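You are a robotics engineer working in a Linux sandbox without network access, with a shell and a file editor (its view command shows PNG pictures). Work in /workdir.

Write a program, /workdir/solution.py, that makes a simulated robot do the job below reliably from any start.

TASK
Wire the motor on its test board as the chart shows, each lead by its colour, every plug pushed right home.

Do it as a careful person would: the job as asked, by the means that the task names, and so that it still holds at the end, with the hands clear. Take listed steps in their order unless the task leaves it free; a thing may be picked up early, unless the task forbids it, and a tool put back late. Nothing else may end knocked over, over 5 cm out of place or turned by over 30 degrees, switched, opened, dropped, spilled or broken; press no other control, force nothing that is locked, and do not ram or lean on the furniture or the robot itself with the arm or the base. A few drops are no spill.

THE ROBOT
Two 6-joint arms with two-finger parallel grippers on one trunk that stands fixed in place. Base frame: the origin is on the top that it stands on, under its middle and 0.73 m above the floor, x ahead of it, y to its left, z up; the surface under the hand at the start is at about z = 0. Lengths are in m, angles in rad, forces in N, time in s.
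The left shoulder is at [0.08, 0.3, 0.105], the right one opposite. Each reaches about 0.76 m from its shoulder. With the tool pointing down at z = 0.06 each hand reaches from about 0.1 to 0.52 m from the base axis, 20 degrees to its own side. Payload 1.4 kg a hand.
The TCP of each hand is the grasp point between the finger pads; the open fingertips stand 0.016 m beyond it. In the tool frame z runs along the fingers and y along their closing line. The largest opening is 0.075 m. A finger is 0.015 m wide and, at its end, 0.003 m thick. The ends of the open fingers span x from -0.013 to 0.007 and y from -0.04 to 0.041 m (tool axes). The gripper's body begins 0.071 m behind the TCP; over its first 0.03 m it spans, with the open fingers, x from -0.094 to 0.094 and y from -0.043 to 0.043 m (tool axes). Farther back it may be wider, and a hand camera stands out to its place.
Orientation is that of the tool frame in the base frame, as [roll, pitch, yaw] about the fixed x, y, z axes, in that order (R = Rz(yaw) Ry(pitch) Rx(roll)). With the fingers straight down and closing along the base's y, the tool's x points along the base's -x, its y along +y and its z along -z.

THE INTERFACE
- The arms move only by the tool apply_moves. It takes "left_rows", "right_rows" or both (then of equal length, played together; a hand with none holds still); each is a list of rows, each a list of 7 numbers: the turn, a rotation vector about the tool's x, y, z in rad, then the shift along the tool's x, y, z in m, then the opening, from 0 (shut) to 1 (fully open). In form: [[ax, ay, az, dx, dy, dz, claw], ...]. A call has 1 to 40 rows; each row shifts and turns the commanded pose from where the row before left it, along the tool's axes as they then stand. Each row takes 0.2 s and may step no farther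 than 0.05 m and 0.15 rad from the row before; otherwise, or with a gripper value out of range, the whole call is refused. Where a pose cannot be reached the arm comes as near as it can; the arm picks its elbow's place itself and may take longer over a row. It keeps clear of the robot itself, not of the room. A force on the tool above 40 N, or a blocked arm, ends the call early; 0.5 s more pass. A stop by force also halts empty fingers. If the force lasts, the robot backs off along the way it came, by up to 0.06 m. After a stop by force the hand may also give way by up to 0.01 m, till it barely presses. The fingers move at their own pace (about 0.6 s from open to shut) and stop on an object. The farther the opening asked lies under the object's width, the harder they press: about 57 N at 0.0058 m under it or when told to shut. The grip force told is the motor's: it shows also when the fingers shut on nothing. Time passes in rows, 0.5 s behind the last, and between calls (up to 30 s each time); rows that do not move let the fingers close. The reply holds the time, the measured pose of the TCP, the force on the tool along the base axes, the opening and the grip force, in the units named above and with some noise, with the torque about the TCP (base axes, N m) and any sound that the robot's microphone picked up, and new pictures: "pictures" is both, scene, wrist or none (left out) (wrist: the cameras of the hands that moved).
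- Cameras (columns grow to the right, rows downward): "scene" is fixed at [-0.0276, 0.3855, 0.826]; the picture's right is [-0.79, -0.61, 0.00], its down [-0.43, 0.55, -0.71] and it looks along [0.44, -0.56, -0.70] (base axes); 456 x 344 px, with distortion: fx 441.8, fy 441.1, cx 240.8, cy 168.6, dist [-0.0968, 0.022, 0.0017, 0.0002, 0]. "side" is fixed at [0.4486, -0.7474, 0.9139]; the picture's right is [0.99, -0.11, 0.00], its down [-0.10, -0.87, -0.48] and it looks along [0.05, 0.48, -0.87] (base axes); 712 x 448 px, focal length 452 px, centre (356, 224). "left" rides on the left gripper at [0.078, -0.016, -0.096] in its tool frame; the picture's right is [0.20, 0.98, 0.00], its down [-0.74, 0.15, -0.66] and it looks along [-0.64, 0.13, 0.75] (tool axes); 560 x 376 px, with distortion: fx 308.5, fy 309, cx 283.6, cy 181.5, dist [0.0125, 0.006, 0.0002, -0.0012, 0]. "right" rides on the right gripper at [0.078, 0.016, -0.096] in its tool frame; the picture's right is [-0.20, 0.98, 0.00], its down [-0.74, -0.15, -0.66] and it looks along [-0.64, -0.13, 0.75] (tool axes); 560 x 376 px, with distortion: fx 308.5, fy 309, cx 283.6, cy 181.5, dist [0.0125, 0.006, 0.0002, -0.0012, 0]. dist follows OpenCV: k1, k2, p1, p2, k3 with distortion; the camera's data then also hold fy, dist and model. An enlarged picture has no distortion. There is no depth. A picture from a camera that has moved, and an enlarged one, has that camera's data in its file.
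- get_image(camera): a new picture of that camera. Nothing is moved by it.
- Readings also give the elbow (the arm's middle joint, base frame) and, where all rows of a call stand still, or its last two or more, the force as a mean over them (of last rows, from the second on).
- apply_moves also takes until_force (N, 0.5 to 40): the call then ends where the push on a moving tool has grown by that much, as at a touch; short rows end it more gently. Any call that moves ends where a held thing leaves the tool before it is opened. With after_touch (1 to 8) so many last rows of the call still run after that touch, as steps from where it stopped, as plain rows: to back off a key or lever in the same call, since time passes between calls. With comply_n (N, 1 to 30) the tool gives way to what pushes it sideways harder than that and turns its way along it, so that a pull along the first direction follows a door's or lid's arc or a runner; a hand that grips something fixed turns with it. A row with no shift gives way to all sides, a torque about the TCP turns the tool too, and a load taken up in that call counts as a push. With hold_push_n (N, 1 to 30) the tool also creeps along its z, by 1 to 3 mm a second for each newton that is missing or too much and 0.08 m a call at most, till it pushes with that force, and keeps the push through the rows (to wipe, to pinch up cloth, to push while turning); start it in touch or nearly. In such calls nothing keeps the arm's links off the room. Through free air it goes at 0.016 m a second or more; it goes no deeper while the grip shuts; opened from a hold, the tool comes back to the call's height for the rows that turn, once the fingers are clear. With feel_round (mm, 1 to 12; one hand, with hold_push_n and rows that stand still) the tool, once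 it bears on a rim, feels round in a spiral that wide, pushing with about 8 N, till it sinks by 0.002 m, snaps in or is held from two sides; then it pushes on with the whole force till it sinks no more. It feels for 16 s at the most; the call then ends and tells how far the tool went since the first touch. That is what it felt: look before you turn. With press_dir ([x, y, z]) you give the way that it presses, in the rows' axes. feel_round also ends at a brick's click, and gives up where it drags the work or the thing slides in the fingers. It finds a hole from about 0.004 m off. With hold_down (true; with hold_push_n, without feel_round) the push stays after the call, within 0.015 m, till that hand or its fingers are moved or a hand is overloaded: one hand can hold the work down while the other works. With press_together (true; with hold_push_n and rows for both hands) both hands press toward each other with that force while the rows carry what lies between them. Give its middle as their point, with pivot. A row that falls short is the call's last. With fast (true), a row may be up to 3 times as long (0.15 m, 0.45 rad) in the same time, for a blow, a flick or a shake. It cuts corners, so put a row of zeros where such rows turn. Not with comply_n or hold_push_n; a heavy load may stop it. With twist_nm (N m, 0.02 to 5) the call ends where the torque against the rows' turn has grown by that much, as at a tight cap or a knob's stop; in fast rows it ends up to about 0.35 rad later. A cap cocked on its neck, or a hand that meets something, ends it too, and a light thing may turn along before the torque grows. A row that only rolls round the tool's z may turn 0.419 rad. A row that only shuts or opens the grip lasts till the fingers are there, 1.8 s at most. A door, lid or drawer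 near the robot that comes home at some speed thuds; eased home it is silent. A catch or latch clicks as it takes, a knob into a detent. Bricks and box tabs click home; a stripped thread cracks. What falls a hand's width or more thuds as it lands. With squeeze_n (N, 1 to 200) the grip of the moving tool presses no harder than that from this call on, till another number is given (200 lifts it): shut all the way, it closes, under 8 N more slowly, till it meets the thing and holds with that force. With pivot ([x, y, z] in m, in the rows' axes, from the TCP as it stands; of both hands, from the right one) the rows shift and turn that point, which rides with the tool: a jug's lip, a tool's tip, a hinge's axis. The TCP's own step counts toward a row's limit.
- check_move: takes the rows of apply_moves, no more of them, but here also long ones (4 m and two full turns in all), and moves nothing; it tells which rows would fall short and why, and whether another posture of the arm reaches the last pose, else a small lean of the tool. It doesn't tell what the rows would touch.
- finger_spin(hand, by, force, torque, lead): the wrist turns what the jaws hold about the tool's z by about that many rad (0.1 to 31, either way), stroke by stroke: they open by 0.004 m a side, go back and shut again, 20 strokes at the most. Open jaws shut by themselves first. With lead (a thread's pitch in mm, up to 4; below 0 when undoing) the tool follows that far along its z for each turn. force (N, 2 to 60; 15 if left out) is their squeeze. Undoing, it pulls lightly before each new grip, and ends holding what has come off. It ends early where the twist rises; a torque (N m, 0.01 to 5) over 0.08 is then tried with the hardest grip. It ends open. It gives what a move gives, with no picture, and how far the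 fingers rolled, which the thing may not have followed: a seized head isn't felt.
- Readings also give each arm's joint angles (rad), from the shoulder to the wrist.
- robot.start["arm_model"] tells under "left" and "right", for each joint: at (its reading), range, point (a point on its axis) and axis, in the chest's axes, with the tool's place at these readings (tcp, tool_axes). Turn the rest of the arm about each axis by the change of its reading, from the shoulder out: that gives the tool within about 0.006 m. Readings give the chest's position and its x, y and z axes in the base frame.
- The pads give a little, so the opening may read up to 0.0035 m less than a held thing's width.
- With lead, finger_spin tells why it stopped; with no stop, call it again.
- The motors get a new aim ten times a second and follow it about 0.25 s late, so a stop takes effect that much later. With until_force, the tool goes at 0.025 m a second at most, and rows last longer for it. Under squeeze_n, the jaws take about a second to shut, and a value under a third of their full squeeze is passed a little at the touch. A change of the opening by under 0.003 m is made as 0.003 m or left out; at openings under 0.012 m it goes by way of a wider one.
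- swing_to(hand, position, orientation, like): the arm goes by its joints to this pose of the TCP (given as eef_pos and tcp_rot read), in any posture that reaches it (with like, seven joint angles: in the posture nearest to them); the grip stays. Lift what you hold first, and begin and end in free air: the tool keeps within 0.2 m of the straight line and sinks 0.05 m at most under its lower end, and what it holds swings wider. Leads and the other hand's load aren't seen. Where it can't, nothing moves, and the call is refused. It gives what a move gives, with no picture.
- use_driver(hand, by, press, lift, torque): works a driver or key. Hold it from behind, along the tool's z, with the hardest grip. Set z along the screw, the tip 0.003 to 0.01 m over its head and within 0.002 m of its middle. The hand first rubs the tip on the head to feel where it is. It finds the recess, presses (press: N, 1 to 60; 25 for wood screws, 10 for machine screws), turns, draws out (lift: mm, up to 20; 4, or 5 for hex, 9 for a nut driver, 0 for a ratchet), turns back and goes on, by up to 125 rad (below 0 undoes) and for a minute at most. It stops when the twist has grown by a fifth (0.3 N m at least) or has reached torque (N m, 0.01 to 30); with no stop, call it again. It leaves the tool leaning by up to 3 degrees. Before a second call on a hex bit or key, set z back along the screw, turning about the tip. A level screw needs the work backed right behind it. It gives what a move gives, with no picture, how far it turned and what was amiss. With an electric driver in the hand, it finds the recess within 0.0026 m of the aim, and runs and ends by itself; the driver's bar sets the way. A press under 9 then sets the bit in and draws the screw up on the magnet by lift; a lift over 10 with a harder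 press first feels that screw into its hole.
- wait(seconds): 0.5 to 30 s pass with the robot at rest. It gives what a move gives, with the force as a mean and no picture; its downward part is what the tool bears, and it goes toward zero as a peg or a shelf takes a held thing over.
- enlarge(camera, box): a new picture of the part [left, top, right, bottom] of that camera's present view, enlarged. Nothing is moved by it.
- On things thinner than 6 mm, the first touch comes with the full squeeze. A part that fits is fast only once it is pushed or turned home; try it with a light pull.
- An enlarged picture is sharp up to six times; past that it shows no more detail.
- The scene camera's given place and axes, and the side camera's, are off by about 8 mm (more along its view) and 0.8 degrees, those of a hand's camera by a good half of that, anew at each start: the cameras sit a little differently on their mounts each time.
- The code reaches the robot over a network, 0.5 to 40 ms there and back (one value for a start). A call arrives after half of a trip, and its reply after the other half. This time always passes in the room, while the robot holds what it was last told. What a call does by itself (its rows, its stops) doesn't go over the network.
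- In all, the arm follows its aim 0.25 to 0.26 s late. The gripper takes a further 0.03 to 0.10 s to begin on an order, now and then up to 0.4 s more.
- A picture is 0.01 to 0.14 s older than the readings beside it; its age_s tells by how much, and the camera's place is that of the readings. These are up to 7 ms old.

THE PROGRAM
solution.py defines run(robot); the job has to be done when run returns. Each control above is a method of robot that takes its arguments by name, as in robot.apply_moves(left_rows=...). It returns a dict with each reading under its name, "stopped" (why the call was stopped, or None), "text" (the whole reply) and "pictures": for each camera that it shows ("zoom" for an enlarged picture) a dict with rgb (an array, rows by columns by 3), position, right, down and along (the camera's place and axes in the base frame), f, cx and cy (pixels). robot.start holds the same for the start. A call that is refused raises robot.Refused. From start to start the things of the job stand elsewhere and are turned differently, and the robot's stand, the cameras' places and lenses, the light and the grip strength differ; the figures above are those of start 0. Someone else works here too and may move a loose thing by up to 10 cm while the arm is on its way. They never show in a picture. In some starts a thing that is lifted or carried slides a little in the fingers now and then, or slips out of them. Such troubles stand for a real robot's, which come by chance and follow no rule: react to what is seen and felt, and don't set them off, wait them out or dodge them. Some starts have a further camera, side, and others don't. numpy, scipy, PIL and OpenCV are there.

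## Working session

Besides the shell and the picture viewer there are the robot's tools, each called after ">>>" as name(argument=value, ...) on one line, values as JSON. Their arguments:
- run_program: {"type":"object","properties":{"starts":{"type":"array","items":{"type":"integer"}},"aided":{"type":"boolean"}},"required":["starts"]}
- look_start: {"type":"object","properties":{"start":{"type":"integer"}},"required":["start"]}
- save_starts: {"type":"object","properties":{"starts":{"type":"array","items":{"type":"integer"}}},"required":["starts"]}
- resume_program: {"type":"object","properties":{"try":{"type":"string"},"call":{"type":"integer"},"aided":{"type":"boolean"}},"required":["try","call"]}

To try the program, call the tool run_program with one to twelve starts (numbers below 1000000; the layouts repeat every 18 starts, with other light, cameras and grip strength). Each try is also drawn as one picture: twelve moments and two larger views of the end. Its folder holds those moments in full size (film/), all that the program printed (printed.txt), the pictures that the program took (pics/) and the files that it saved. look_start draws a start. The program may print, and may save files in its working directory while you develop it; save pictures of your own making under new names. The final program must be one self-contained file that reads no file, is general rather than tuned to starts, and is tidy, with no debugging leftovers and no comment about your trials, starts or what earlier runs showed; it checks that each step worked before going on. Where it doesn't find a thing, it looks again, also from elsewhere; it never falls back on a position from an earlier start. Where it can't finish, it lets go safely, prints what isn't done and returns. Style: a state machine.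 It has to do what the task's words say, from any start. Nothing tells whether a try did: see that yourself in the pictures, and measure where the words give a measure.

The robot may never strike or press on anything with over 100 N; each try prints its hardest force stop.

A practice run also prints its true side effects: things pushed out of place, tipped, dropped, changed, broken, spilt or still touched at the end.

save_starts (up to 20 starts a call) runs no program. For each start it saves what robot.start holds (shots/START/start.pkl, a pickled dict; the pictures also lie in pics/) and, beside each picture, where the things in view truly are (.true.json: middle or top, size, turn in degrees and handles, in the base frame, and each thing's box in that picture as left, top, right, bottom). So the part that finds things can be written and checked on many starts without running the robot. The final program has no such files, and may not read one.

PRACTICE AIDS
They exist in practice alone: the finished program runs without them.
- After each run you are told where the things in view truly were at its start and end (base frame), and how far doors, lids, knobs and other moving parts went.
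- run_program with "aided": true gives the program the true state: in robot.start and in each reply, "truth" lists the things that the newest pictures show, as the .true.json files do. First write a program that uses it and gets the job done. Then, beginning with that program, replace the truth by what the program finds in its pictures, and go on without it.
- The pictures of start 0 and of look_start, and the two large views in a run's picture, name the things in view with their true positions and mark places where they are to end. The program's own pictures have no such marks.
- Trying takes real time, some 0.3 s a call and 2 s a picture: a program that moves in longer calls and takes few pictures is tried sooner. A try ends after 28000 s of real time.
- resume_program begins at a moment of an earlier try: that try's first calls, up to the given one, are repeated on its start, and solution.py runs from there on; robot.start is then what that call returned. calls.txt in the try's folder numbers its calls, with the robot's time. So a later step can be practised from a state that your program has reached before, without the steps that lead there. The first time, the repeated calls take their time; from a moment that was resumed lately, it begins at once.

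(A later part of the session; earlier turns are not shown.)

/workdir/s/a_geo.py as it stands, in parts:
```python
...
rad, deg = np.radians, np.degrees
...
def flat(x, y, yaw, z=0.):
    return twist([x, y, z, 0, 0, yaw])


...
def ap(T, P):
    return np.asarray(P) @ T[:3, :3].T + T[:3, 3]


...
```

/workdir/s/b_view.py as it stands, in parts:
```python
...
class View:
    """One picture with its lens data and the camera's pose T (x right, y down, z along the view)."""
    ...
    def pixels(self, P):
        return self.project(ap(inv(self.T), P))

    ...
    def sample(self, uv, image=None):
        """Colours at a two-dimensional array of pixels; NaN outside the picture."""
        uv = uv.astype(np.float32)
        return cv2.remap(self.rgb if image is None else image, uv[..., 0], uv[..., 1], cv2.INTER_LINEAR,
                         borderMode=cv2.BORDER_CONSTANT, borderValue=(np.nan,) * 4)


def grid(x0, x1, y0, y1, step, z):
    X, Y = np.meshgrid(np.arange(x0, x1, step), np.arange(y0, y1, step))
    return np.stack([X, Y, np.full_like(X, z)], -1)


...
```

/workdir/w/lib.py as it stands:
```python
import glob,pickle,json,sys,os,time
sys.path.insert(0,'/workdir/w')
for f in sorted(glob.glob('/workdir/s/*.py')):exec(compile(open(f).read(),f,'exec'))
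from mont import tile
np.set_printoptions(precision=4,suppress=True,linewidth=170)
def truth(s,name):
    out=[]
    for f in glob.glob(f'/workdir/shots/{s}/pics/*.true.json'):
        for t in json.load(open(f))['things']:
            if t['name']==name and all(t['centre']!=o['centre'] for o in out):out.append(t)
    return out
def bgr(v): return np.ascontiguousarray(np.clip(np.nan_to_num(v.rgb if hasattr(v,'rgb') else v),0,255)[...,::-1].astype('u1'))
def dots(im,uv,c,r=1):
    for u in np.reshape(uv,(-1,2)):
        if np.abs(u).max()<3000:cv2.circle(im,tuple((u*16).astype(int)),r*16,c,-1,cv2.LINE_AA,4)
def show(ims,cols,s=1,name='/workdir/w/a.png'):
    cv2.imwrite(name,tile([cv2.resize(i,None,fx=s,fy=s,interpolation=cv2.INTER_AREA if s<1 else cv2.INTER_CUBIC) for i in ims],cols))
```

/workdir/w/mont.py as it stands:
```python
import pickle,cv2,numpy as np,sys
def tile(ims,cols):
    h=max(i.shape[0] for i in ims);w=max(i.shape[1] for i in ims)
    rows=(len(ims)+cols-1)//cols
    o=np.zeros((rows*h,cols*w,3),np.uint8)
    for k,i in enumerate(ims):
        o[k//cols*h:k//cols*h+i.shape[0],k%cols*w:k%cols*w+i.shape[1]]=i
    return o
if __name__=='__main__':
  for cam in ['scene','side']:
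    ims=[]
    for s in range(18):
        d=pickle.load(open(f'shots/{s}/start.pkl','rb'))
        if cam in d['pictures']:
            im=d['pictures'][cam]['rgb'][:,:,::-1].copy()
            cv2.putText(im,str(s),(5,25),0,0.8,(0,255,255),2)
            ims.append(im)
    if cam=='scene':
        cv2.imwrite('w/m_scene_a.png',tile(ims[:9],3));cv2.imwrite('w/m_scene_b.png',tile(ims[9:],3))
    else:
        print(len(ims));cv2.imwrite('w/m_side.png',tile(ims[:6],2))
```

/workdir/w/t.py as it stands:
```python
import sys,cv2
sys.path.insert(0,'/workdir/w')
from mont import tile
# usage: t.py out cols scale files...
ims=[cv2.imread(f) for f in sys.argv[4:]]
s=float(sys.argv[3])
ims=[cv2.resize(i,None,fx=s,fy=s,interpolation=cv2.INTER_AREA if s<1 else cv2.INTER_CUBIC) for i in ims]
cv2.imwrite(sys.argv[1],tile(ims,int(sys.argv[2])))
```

View /workdir/start0/pics/000_side.png

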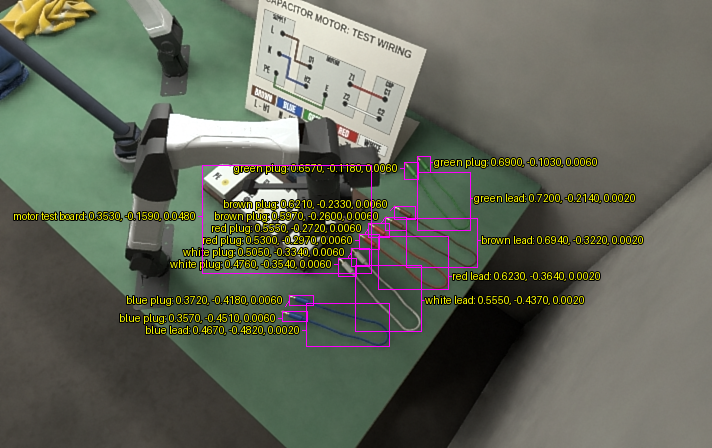

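```bash
cd /workdir; ls runs/016_start13 runs/016_start13/pics runs/016_start13/film; cat runs/016_start13/log.txt | cut -c1-200; cat runs/016_start13/calls.txt | cut -c1-200 | tail -50; nproc; free -g
```

```text
runs/016_start13:
calls.txt
film
film.png
log.pkl
log.txt
pics
printed.txt
solution.py

runs/016_start13/film:
00_0s.png
01_6s.png
02_6s.png
03_12s.png
04_18s.png
05_18s.png
06_24s.png
07_24s.png
08_29s.png
09_35s.png
10_35s.png
11_38s.png

runs/016_start13/pics:
000_left.json
000_left.png
000_right.json
000_right.png
000_scene.json
000_scene.png
000_side.json
000_side.png
005_left.json
005_left.png
006_left.json
006_left.png
007_left.json
007_left.png
013_left.json
013_left.png
016_left.json
016_left.png
017_zoom.json
017_zoom.png
020_left.json
020_left.png
021_zoom.json
021_zoom.png
022_left.json
022_left.png
023_zoom.json
023_zoom.png
024_left.json
024_left.png
026_zoom.json
026_zoom.png
027_left.json
027_left.png
028_zoom.json
028_zoom.png
029_left.json
029_left.png
030_zoom.json
030_zoom.png
031_left.json
031_left.png
032_zoom.json
032_zoom.png
033_left.json
033_left.png
035_zoom.json
035_zoom.png
037_left.json
037_left.png
038_zoom.json
038_zoom.png
sync 0.8 [0.3979 0.2946 0.1142] dq [ 0  0  0  0 -2  0] F [0.0, 1.1, 0.6] 0.075 0.1  
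go 3.1 [0.2474 0.2009 0.2021] dq [  4  -3  -7  14 -11   9] F [1.0, -0.6, 0.6] 0.075 0.1  
go 6.5 [ 0.261  -0.0994  0.1622] dq [ -3 -20  27 -19   8 -13] F [-1.5, 3.2, -1.4] 0.075 0.2  
go 8.0 [ 0.2628 -0.103   0.0785] dq [-2 -5 -1 -4  9 -5] F [-0.7, 2.3, -0.5] 0.0336 0.1  
[(array([ 0.2621, -0.1089,  0.006 ]), array([0.0872, 0.9962, 0.    ]), 1.8165171146392822), (array([ 0.2271, -0.1049,  0.006 ]), array([0.0872, 0.9962, 0.    ]), 1.781266689300537), (array([ 0.2491, -
go 9.9 [ 0.2618 -0.1096  0.0396] dq [  3 -20  24  -1   7   3] F [-0.5, 1.6, -0.4] 0.0336 0.1  
[(array([ 0.2608, -0.1093,  0.006 ]), array([0.0872, 0.9962, 0.    ]), 1.8821622133255005), (array([ 0.2258, -0.1073,  0.006 ]), array([0.0872, 0.9962, 0.    ]), 1.8095436096191406), (array([ 0.1118, 
go 11.7 [ 0.2627 -0.1175  0.0316] dq [  4 -41  63 -37  10   9] F [-1.4, 3.3, -0.5] 0.0336 0.1  
down 12.8 [ 0.2627 -0.1177  0.0314] dq [  4 -34  30 -13  10   9] F [-0.4, 1.5, -0.1] 0.0336 0.2  
down 14.0 [ 0.2636 -0.1191  0.0291] dq [  5 -26   3   1  10   9] F [-0.3, -0.1, 0.5] 0.0336 0.3  
down 15.1 [ 0.2634 -0.1197  0.0239] dq [  4 -22  -3   4  10   9] F [0.1, 0.1, 1.5] 0.0336 0.0  
down 16.2 [ 0.2631 -0.1193  0.0219] dq [  4 -15 -28  26   9   9] F [1.4, -2.0, 6.9] 0.0336 0.0  
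go 18.2 [ 0.2604 -0.1194  0.0213] dq [  2 -14 -17  19   1   5] F [-0.7, 2.8, 0.3] 0.0102 58.2  
go 20.0 [ 0.28   -0.0891  0.0713] dq [ -5  20 -16  16  17 -11] F [0.8, -2.4, 1.7] 0.0102 57.9  
go 21.4 [ 0.2786 -0.0848  0.0359] dq [ -6  20 -14  13  13 -12] F [1.2, -1.1, 0.7] 0.0102 57.6  
   plug [0.274, -0.072, 0.017] 73 106.0 tip [ 0.274  -0.0457  0.009 ]
go 23.7 [ 0.2783 -0.0853  0.0349] dq [ -5  21 -11   9   6  -8] F [-0.1, -1.5, 0.2] 0.0111 7.2  
go 25.7 [ 0.2783 -0.0758  0.0213] dq [ -4  25 -15  10   3 -12] F [0.6, -1.6, 0.1] 0.0111 5.4  
   plug [0.274, -0.062, 0.006] 87 160.0 tip [ 0.274  -0.0345  0.0046]
70 28.0 [ 0.2797 -0.0682  0.022 ] dq [-15  26 -26 -46 -25 -16] F [1.0, -5.0, -0.3] 0.0111 5.7  
   plug [0.274, -0.056, 0.008] 86 155.0 tip [ 0.274  -0.0286  0.0061]
60 29.4 [ 0.2802 -0.0676  0.0246] dq [-15  32 -25 -55 -27 -17] F [0.7, -4.6, 0.1] 0.0111 5.8  
   plug [0.274, -0.056, 0.009] 82 141.0 tip [ 0.274  -0.0288  0.0052]
45 30.8 [ 0.2812 -0.0643  0.0336] dq [-15  23 -21 -64 -28 -17] F [-0.2, -5.1, 0.7] 0.0114 6.3  
   plug [0.275, -0.054, 0.015] 69 112.0 tip [ 0.275  -0.0283  0.0051]
30 32.1 [ 0.2817 -0.0582  0.0393] dq [-15  19 -18 -66 -26 -18] F [-0.1, -4.5, 1.4] 0.0114 6.0  
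   plug [0.276, -0.051, 0.018] 52 100.0 tip [ 0.276  -0.0293  0.0011]
15 33.5 [ 0.2823 -0.0513  0.0455] dq [-14  14 -24 -59 -29 -17] F [0.2, -3.8, 1.2] 0.0114 6.1  
   plug [0.277, -0.047, 0.022] 39 93.0 tip [ 0.277  -0.0297  0.0006]
0 34.9 [ 0.2825 -0.0451  0.0489] dq [-16  10 -27 -58 -29 -18] F [0.8, -4.3, 4.1] 0.0114 6.4  
   plug [0.277, -0.043, 0.024] 28 88.0 tip [ 0.277  -0.0301 -0.0003]
go 36.7 [ 0.282  -0.0449  0.0488] dq [-15   9 -24 -60 -32 -18] F [-0.4, -4.4, 3.4] 0.0105 58.3  
go 38.0 [ 0.2807 -0.0353  0.0846] dq [ -1  12  15 -33  -8   0] F [-0.3, 0.3, -0.4] 0.0102 58.2  
   plug [0.276, -0.032, 0.059] 26 85.0 tip [ 0.276  -0.0199  0.0343]
1 0.8 s swing_to
2 3.1 s apply_moves
3 6.5 s apply_moves
4 8.0 s apply_moves
5 9.9 s apply_moves
6 11.7 s apply_moves
7 12.8 s apply_moves
8 14.0 s apply_moves
9 15.1 s apply_moves
10 16.2 s apply_moves
11 18.2 s apply_moves
12 20.0 s apply_moves
13 21.4 s apply_moves
14 21.4 s enlarge
15 23.7 s apply_moves
16 25.7 s apply_moves
17 25.7 s enlarge
18 28.0 s apply_moves
19 28.1 s enlarge
20 29.4 s apply_moves
21 29.4 s enlarge
22 30.8 s apply_moves
23 30.8 s enlarge
24 32.1 s apply_moves
25 32.2 s enlarge
26 33.5 s apply_moves
27 33.6 s enlarge
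28 34.9 s apply_moves
29 34.9 s enlarge
30 36.7 s apply_moves
31 38.0 s apply_moves
32 38.0 s enlarge
2
               total        used        free      shared  buff/cache   available
Mem:               3           0           3           0           0           3
Swap:              0           0           0
```

```bash
cd /workdir; python3 w/t.py w/a.png 3 0.9 runs/016_start13/pics/0{13,16,24,29,33,37}_left.png runs/016_start13/pics/0{17,35,38}_zoom.png; ls runs/017_start13/pics | head -80 | tr '\n' ' '; cat runs/017_start13/solution.py | tail -40
```

```text
000_left.json 000_left.png 000_right.json 000_right.png 000_scene.json 000_scene.png 000_side.json 000_side.png 003_left.json 003_left.png 003_scene.json 003_scene.png 006_right.json 006_right.png 006_scene.json 006_scene.png 007_left.json 007_left.png 008_left.json 008_left.png 009_left.json 009_left.png 011_left.json 011_left.png 012_left.json 012_left.png 013_left.json 013_left.png 015_left.json 015_left.png 016_left.json 016_left.png 017_left.json 017_left.png 019_left.json 019_left.png 020_left.json 020_left.png 022_left.json 022_left.png 023_left.json 023_left.png 025_left.json 025_left.png 026_left.json 026_left.png 028_left.json 028_left.png 031_left.json 031_left.png 032_left.json 032_left.png 033_left.json 033_left.png 038_right.json 038_right.png 040_right.json 040_right.png 041_right.json 041_right.png 042_right.json 042_right.png 044_right.json 044_right.png 045_right.json 045_right.png 046_right.json 046_right.png         while True:
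            Ts=[s.fk(s.cmd+(q-s.cmd)*i/n) for i in range(n+1)];D=[inv(a)@b for a,b in zip(Ts,Ts[1:])]
            rows=[[*logr(d[:3,:3]).tolist(),*d[:3,3].tolist(),s.claw] for d in D];a=np.array(rows)
            m=max(np.linalg.norm(a[:,:3],axis=1).max()/turn,np.linalg.norm(a[:,3:6],axis=1).max()/step)
            if m<=1:break
            n=max(n+1,int(n*m))
        rows+=[[0,0,0,0,0,0,s.claw]]*still;s.cmd=q
        while rows:
            s.take(s.robot.apply_moves(**{s.h+'_rows':rows[:40]},**k));rows=rows[40:]
        s.note(tag)
    def move(s,d,**k): s.go(shifted(s.fk(s.cmd),d),**k)
    def pushed(s,q,F,at):
        T,Pl,Ax=chain(s.base,q);return q+(np.cross(Ax,at-Pl)@F)/STIFFNESS
def zoom(robot,cam,pt,half,p):
    v=np.array(pt)-p['position'];z=v@p['along']
    u,w=p['cx']+p['f']*(v@p['right'])/z,p['cy']+p['f']*(v@p['down'])/z;h=p['f']*half/z
    H,W=p['rgb'].shape[:2];a=H/W;u=np.clip(u,h,W-h);w=np.clip(w,h*a,H-h*a)
    q=robot.enlarge(camera=cam,box=[int(u-h),int(w-h*a),int(u+h),int(w+h*a)]);REC.append(q);return q
def save(): pickle.dump(REC,open('log.pkl','wb'))
def run(robot):
    arms={h:A(robot,h) for h in('left','right')}
    t=[t for t in robot.start['truth'] if t['name']=='motor test board'][0];B=flat(*t['centre'][:2],rad(t['yaw']));REC.append(dict(board=t))
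    for h,a in arms.items():
        a.sync();q=a.q.copy();q[1:]=[-.55,.35,1.0,0,0];a.go(q);q[0]=0;a.go(q,pictures='both')
    w=min(arms.values(),key=lambda a:np.linalg.norm(a.base-B[:3,3]));rng=np.random.default_rng(0)
    for a in arms.values():
        n=0
        while n<(16 if a is w else 7):
            side=bearing(a.base-B[:3,3])+rng.uniform(-1.6,1.6);tilt=rng.uniform(0,.6)
            R=attitude(side,tilt);aim=ap(B,[rng.uniform(-.1,.12),rng.uniform(-.1,-.03),.05])
            look=R@unit([-.4,0,.92]);cam=aim-look*rng.uniform(.19,.45)
            T=frame(R,cam-R@[.078,0,-.096]);q,m=solve(a.base,T)
            if m<.1 or T[2,3]<.125 or ap(inv(B@np.eye(4)),ap(T,[[0,0,0],[-.094,0,-.07]]))[:,1].max()>.09 or np.hypot(*T[:2,3])<.2 or abs(q[0])>1.2:continue
            a.go(q,pictures='wrist',claw=1,tag='view');a.r['tag']=a.h;n+=1
        if a is w:
            a.go(a.relax(frame(attitude(bearing(a.base-B[:3,3]),0),ap(B,[0,-.13,.13]))))
            for c in(1,.45,.16):
                a.go(a.cmd,claw=c,still=5,pictures='wrist');a.r['fing']=a.h
        q=a.q.copy();q[1:]=[-.55,.35,1.0,0,0];a.go(q);q[0]=0;a.go(q)
    save()
```

View /workdir/w/a.png

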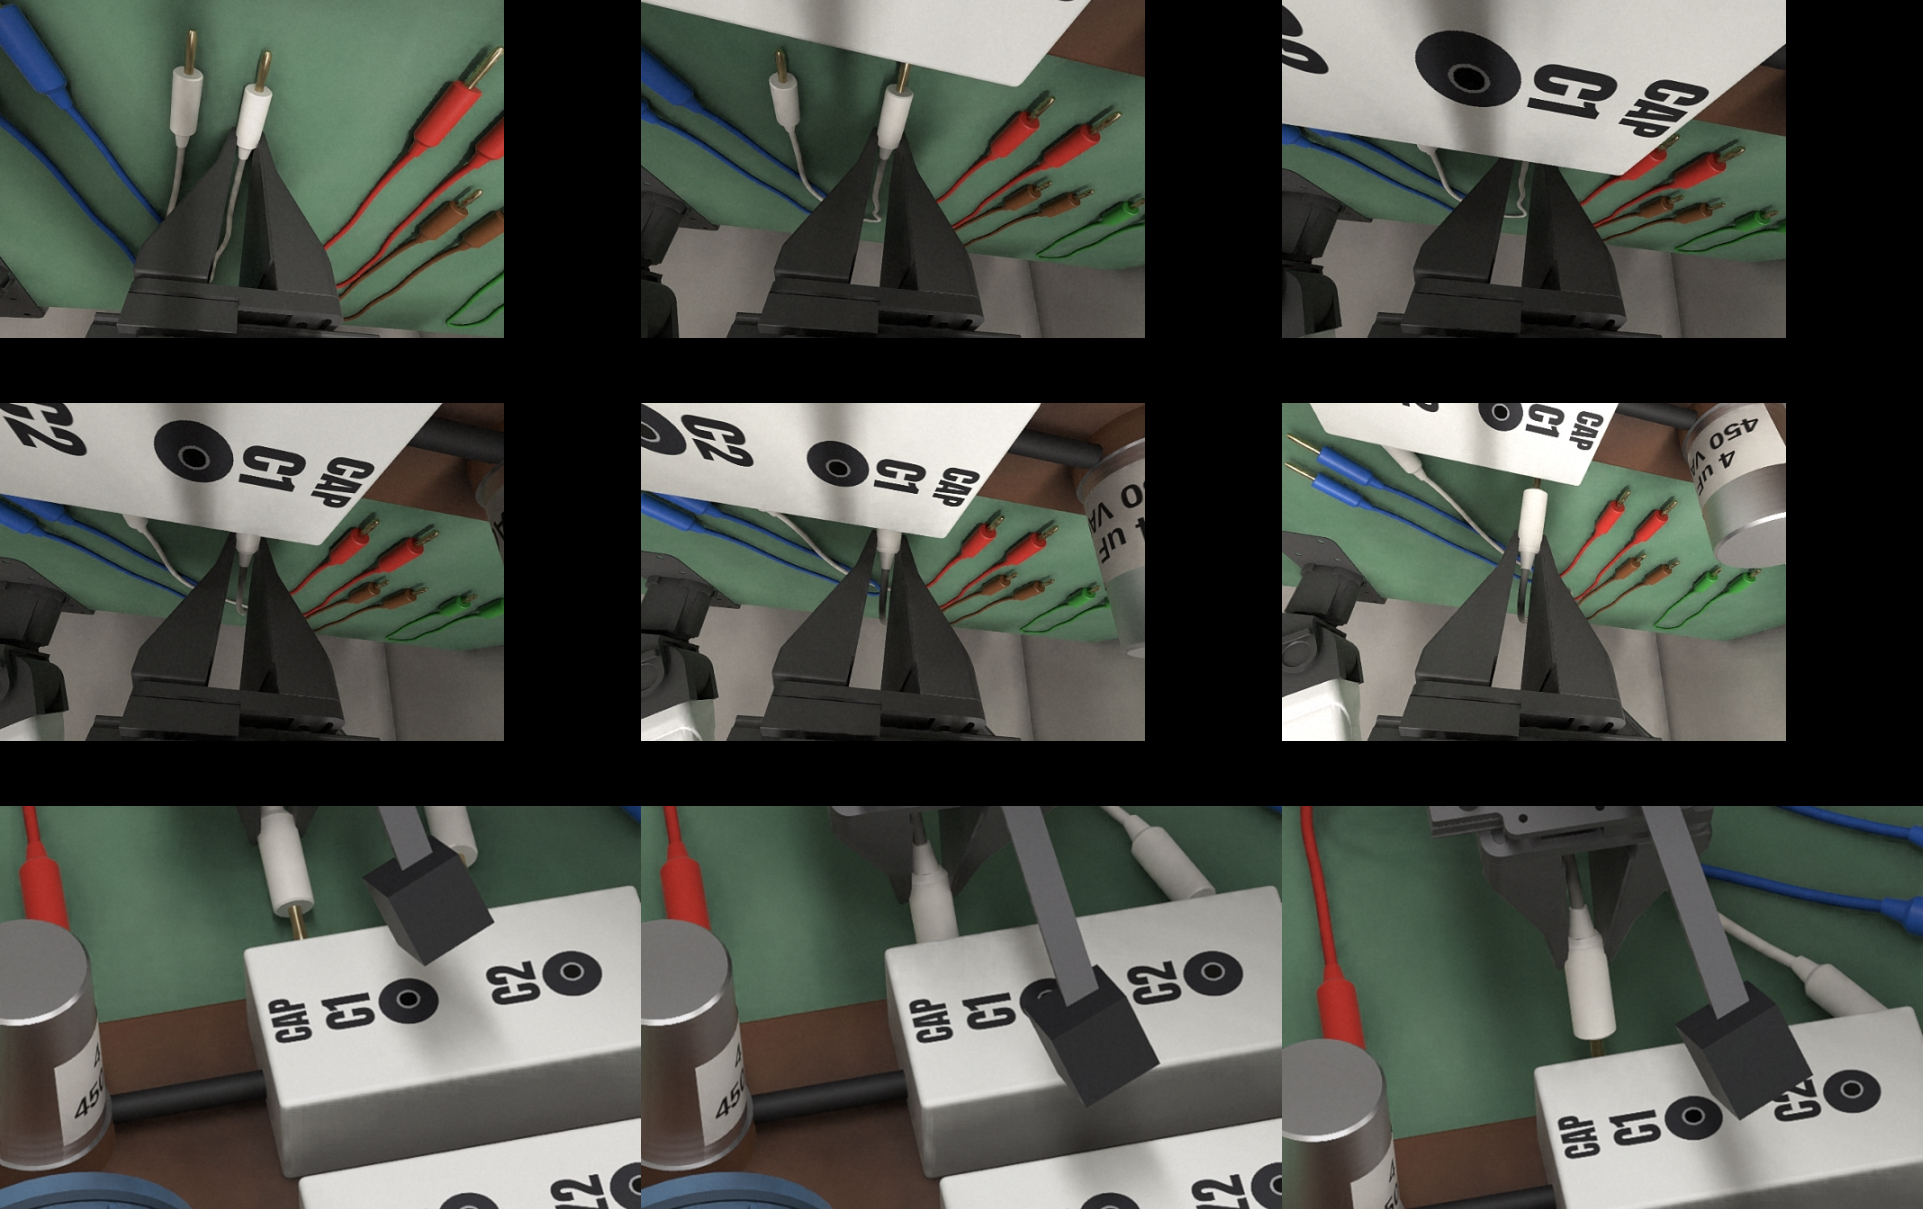

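```bash
cd /workdir; cat > w/t8.py <<'E'
exec(open('w/lib.py').read())
ims=[]
for s in (0,3,6,1,2,13):
    d=pickle.load(open(f'shots/{s}/start.pkl','rb'));ims.append(bgr(View(d['pictures']['scene'])))
show(ims,3,1.3)
for s in range(18):
    names={t['name'] for f in glob.glob(f'shots/{s}/pics/*.true.json') for t in json.load(open(f))['things']}
    c=[n for n in names if 'chart' in n];b=truth(s,'motor test board')
    print(s,[(t['centre'],t['size'],t['yaw']) for n in c for t in truth(s,n)],[(t['centre'],t['yaw']) for t in b])
print(names)
E
python3 w/t8.py
```

```text
0 [] [([0.353, -0.159, 0.048], -47.0)]
1 [] [([0.282, 0.168, 0.048], -87.0)]
2 [([0.539, 0.192, 0.133], [0.42, 0.193, 0.265], -90.0)] []
3 [] [([0.353, -0.158, 0.048], -48.0)]
4 [([0.528, 0.176, 0.133], [0.42, 0.193, 0.265], -92.0)] []
5 [] [([0.335, -0.139, 0.048], -46.0)]
6 [([0.563, -0.101, 0.133], [0.42, 0.193, 0.265], -88.0)] []
7 [([0.501, 0.07, 0.133], [0.42, 0.193, 0.265], -49.0)] []
8 [] [([0.302, 0.118, 0.048], -81.0)]
9 [] [([0.326, 0.131, 0.048], -85.0)]
10 [] [([0.273, 0.171, 0.048], -83.0)]
11 [([0.526, 0.219, 0.133], [0.42, 0.193, 0.265], -93.0)] []
12 [] [([0.341, 0.121, 0.048], -92.0)]
13 [] [([0.292, 0.136, 0.048], -90.0)]
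14 [([0.545, 0.192, 0.133], [0.42, 0.193, 0.265], -92.0)] []
15 [] [([0.302, 0.12, 0.048], -88.0)]
16 [] [([0.299, 0.119, 0.048], -92.0)]
17 [([0.549, 0.158, 0.133], [0.42, 0.193, 0.265], -85.0)] []
{'red lead', 'white lead', 'wiring chart', 'red plug', 'green lead', 'white plug', 'blue lead', 'brown plug', 'blue plug', 'green plug', 'brown lead'}
```

View /workdir/w/a.png

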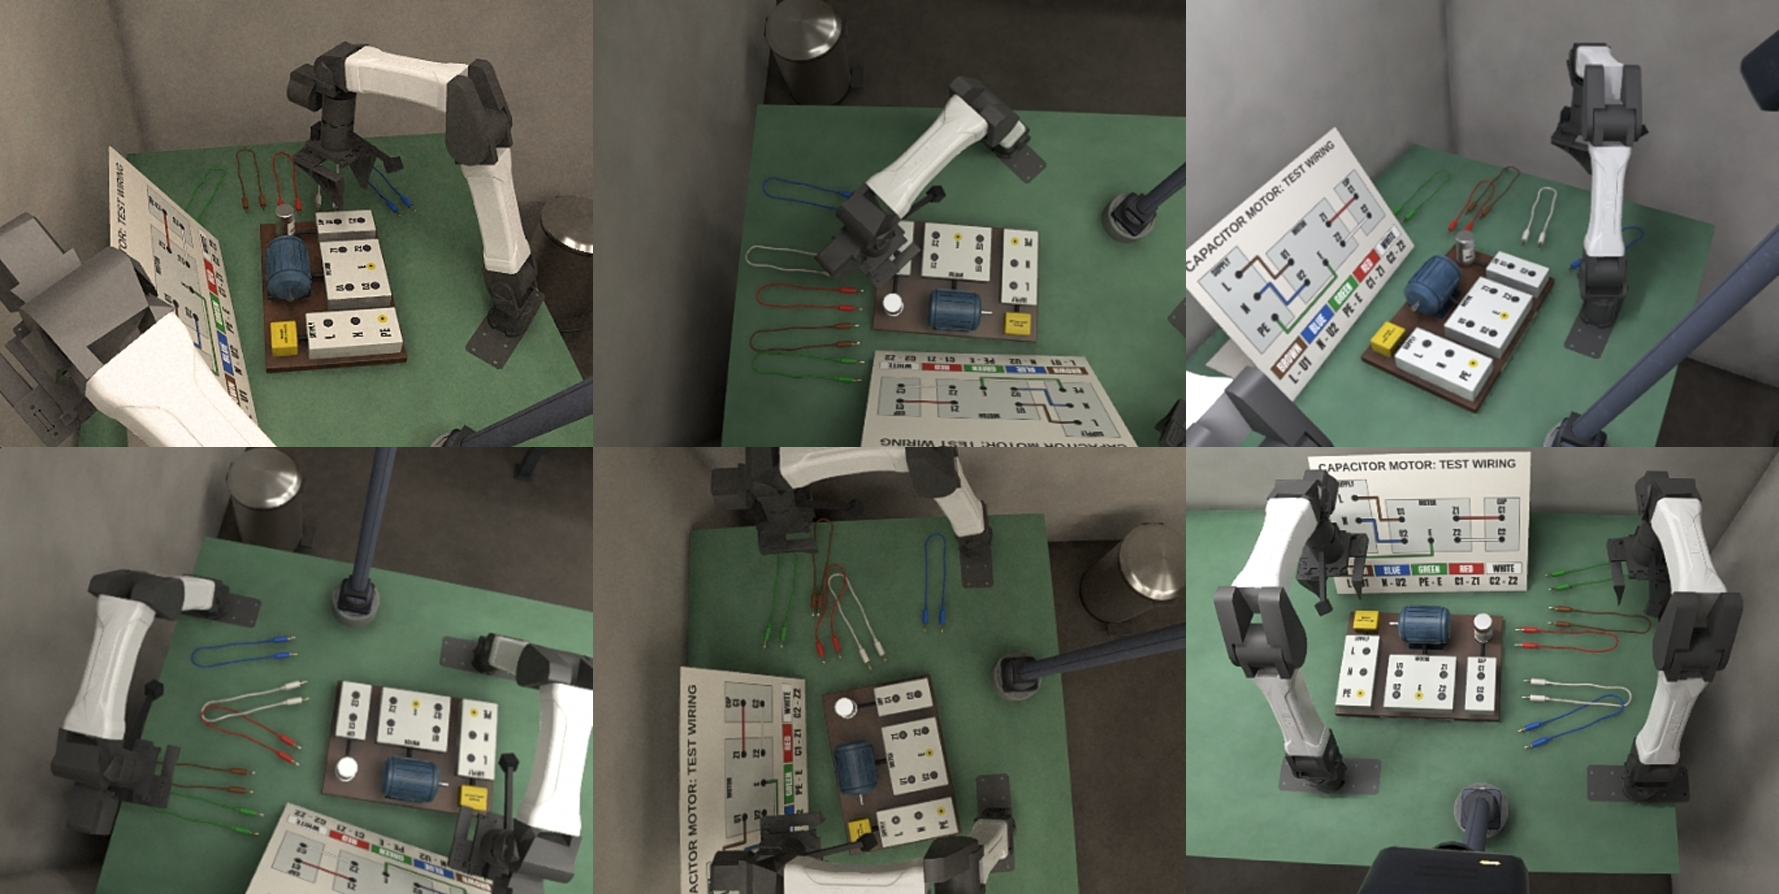

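```bash
cd /workdir; python3 w/t.py w/a.png 3 1.0 runs/017_start13/pics/00{3,7,8}_left.png runs/017_start13/pics/006_{right,scene}.png runs/017_start2/pics/003_left.png runs/017_start6/pics/006_{right,scene}.png runs/017_start0/pics/006_right.png; ls runs/017_start2 runs/017_start6 runs/017_start0; grep -i chart runs/017_start*/printed.txt | cut -c1-300
```

```text
runs/017_start0:
calls.txt
film
film.png
log.pkl
log.txt
pics
printed.txt
solution.py

runs/017_start2:
film
film.png
log.txt
pics
printed.txt
solution.py

runs/017_start6:
film
film.png
log.txt
pics
printed.txt
solution.py[ WARN:0@0.048] global loadsave.cpp:275 findDecoder imread_('runs/017_start2/pics/003_left.png'): can't open/read file: check file path/integrity
[ WARN:0@0.048] global loadsave.cpp:275 findDecoder imread_('runs/017_start6/pics/006_right.png'): can't open/read file: check file path/integrity
[ WARN:0@0.048] global loadsave.cpp:275 findDecoder imread_('runs/017_start6/pics/006_scene.png'): can't open/read file: check file path/integrity
Traceback (most recent call last):
  File "/workdir/w/t.py", line 7, in <module>
    ims=[cv2.resize(i,None,fx=s,fy=s,interpolation=cv2.INTER_AREA if s<1 else cv2.INTER_CUBIC) for i in ims]
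         ~~~~~~~~~~^^^^^^^^^^^^^^^^^^^^^^^^^^^^^^^^^^^^^^^^^^^^^^^^^^^^^^^^^^^^^^^^^^^^^^^^^^^
cv2.error: OpenCV(4.12.0) /io/opencv/modules/imgproc/src/resize.cpp:4208: error: (-215:Assertion failed) !ssize.empty() in function 'resize'
```

View /workdir/w/a.png

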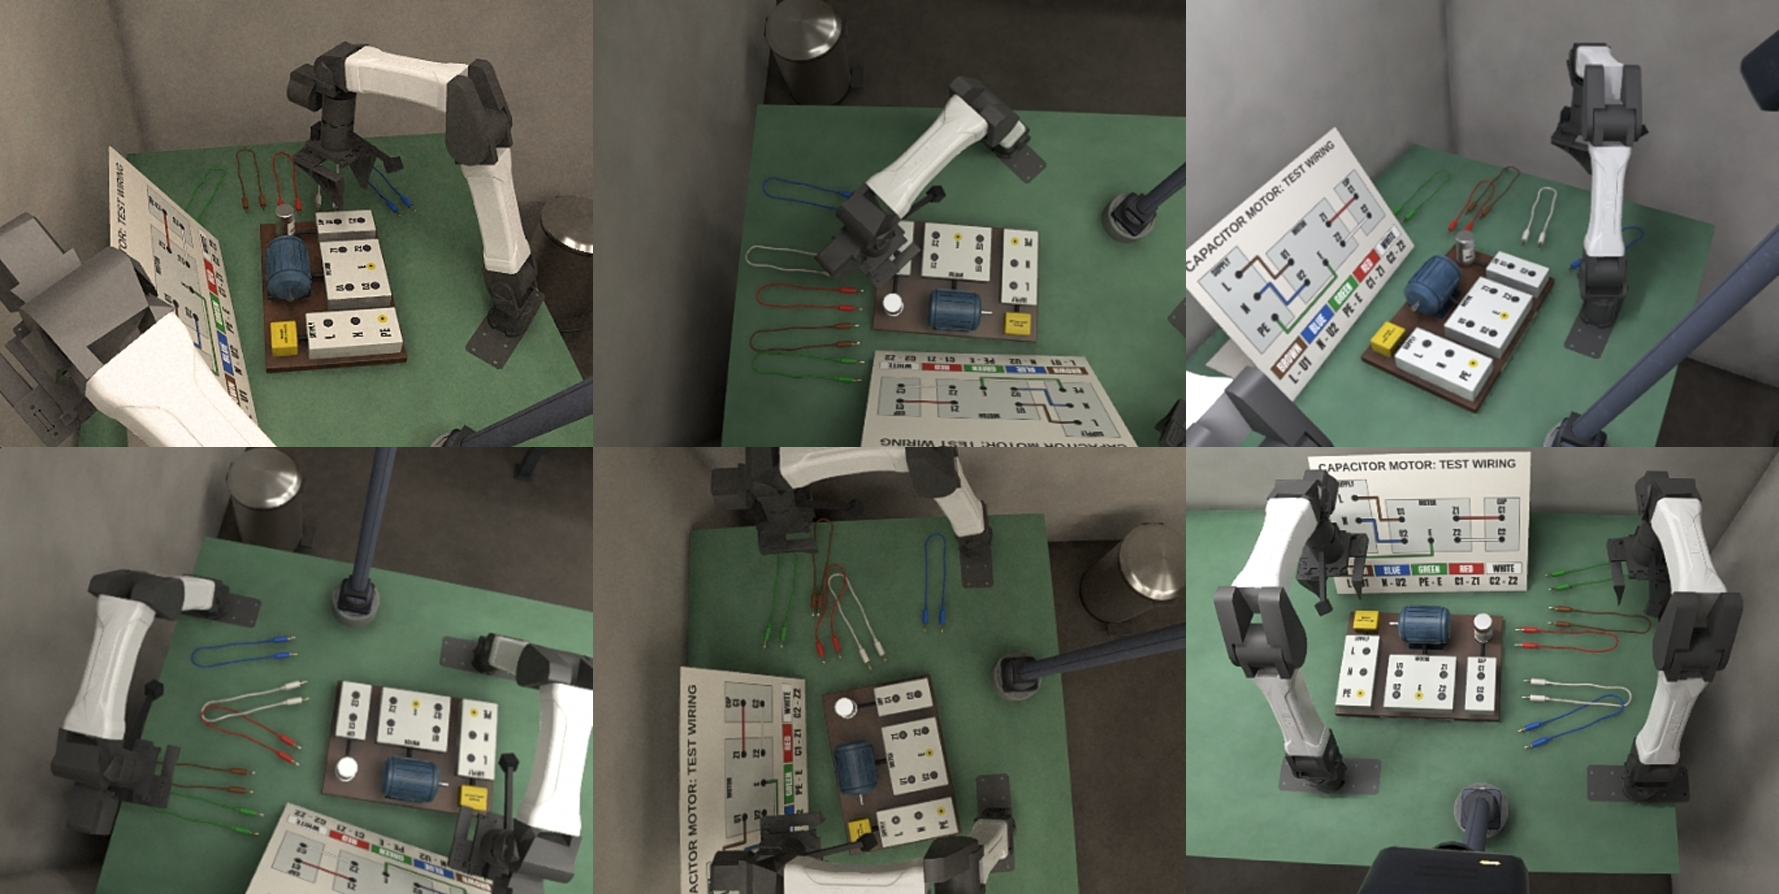

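```bash
cd /workdir; python3 w/t.py w/a.png 3 1.0 runs/017_start13/pics/00{3,7,8}_left.png runs/017_start13/pics/006_{right,scene}.png runs/017_start0/pics/006_right.png; cat runs/017_start2/printed.txt | tail -3 | cut -c1-300; ls runs/018_start13/pics
```

```text
    t=[t for t in robot.start['truth'] if t['name']=='motor test board'][0];B=flat(*t['centre'][:2],rad(t['yaw']));REC.append(dict(board=t))
      ~~~~~~~~~~~~~~~~~~~~~~~~~~~~~~~~~~~~~~~~~~~~~~~~~~~~~~~~~~~~~~~~~~^^^
IndexError: list index out of range
000_left.json
000_left.png
000_right.json
000_right.png
000_scene.json
000_scene.png
000_side.json
000_side.png
006_zoom.json
006_zoom.png
008_zoom.json
008_zoom.png
009_zoom.json
009_zoom.png
012_zoom.json
012_zoom.png
013_zoom.json
013_zoom.png
016_zoom.json
016_zoom.png
017_zoom.json
017_zoom.png
018_zoom.json
018_zoom.png
```

View /workdir/w/a.png

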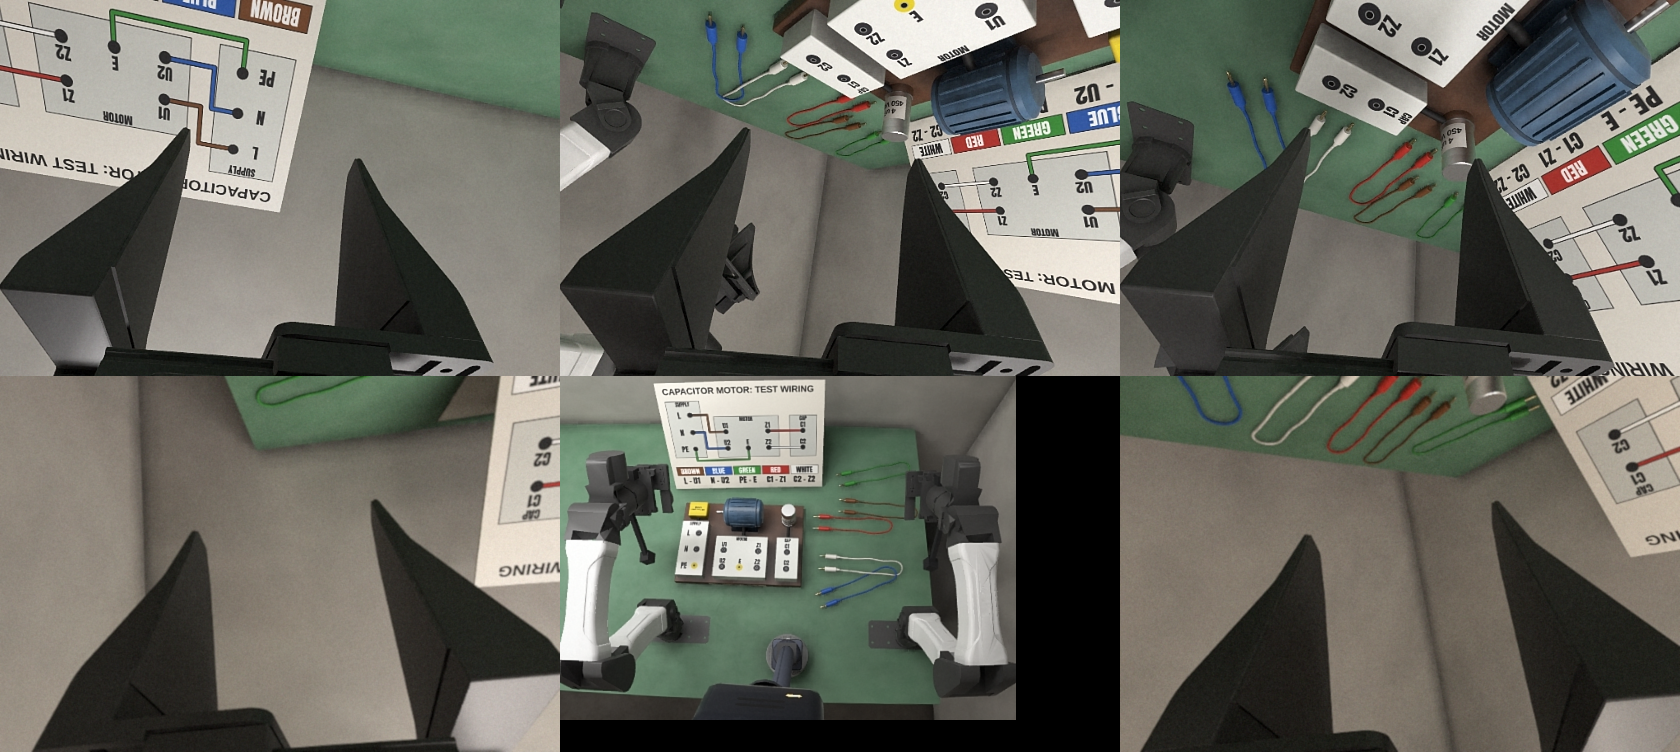

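```bash
cd /workdir; python3 w/t.py w/a.png 2 1.3 runs/018_start13/pics/0{06,18}_zoom.png; cat runs/018_start13/pics/006_zoom.json; grep -ri "chart" runs/01[0-8]_start13/printed.txt | head -3 | cut -c1-300
```

```text
{"position": [-0.0973, -0.0293, 0.9982], "right": [0.0265, -0.9996, 0.0], "down": [-0.9325, -0.0247, -0.3602], "along": [0.3601, 0.0095, -0.9329], "f": 881.3, "cx": 355.1, "cy": 390.6, "age_s": 0.067}
```

View /workdir/w/a.png

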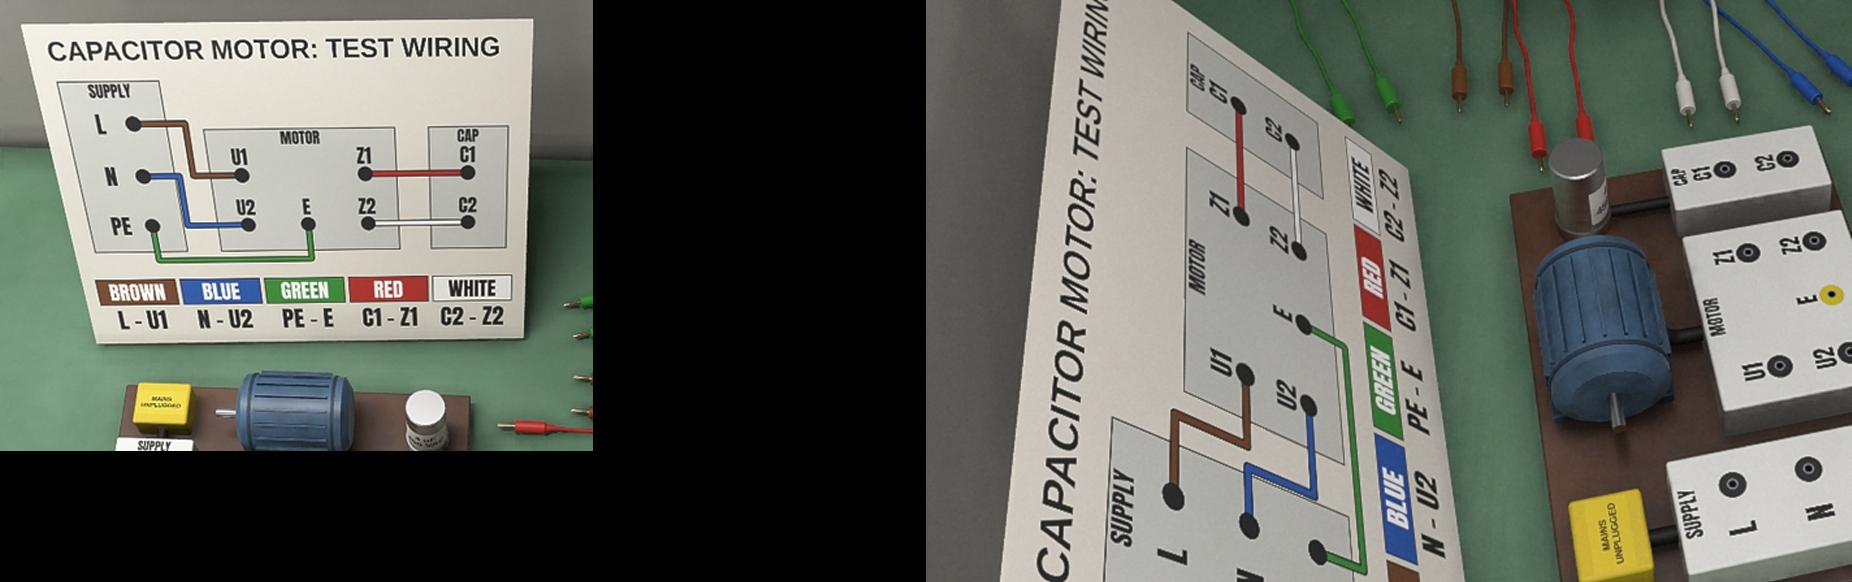

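```bash
cd /workdir; cat > w/t8.py <<'E'
exec(open('w/lib.py').read())
p=json.load(open('runs/018_start13/pics/006_zoom.json'));p['rgb']=cv2.imread('runs/018_start13/pics/006_zoom.png')[...,::-1];v=View(p)
c=(np.array([(21,24),(533,19),(524,337),(97,343)])+.5)/1.3-.5
def face(x,U): 
    U=np.array(U,float);return ap(flat(x[0],x[1],x[2],x[5]),np.stack([U[...,0],U[...,1]*np.sin(x[3]),U[...,1]*np.cos(x[3])],-1))
r=least_squares(lambda x:np.r_[(v.pixels(face(x,[(-.21,x[4]),(.21,x[4]),(.21,0),(-.21,0)]))-c).ravel()],[.44,.2,-1.57,.5,.3,0],x_scale=.01)
x=r.x;print(x,deg(x[2:4]),r.fun,x[4]*np.cos(x[3]),x[4]*np.sin(x[3]))
G=grid(-.22,.22,-.01,.31,.0005,0)[...,:2];im=v.sample(v.pixels(face(x,G)));cv2.imwrite('w/a.png',bgr(im)[::-1])
d=cv2.GaussianBlur(np.nan_to_num(im).max(-1),(0,0),6);pk=(d==ndi.minimum_filter(d,31))&(d<70)&(d>5);D=G[pk];print(D)
S=HOLES[:,:2];D=D[(D[:,1]>.08)&(D[:,1]<.22)]
M=np.array([D[np.linalg.norm(D-(s*1.25+[0,.21]),axis=1).argmin()] for s in S]);A=np.linalg.lstsq(np.c_[S,np.ones(10)],M,rcond=None)[0];print(A,np.c_[S,np.ones(10)]@A-M)
E
python3 w/t8.py
```

```text
[ 0.4593  0.1345 -1.5297  0.5242  0.3002  0.0051] [-87.6437  30.0325] [ 0.0524  0.3194  0.2443 -0.3242 -0.2951  0.1989 -0.061  -0.1936] 0.2598691978842121 0.15023212108627976
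[[ 0.218   0.0955]
 [ 0.2185  0.109 ]
 [-0.134   0.1225]
 [-0.0465  0.1225]
 [ 0.0085  0.1225]
 [ 0.064   0.1225]
 [ 0.155   0.1225]
 [ 0.2195  0.1295]
 [ 0.2195  0.166 ]
 [-0.134   0.17  ]
 [-0.0465  0.17  ]
 [ 0.064   0.17  ]
 [ 0.155   0.17  ]
 [-0.1335  0.217 ]]
[[1.2312 0.0004]
 [0.0043 1.05  ]
 [0.0004 0.2071]] [[-0.0002  0.0002]
 [ 0.0001 -0.0001]
 [-0.0001 -0.    ]
 [ 0.0004 -0.0001]
 [ 0.0002  0.    ]
 [ 0.0001  0.    ]
 [-0.0002 -0.0001]
 [-0.0004  0.0001]
 [ 0.0002 -0.0001]
 [-0.      0.0001]]
```

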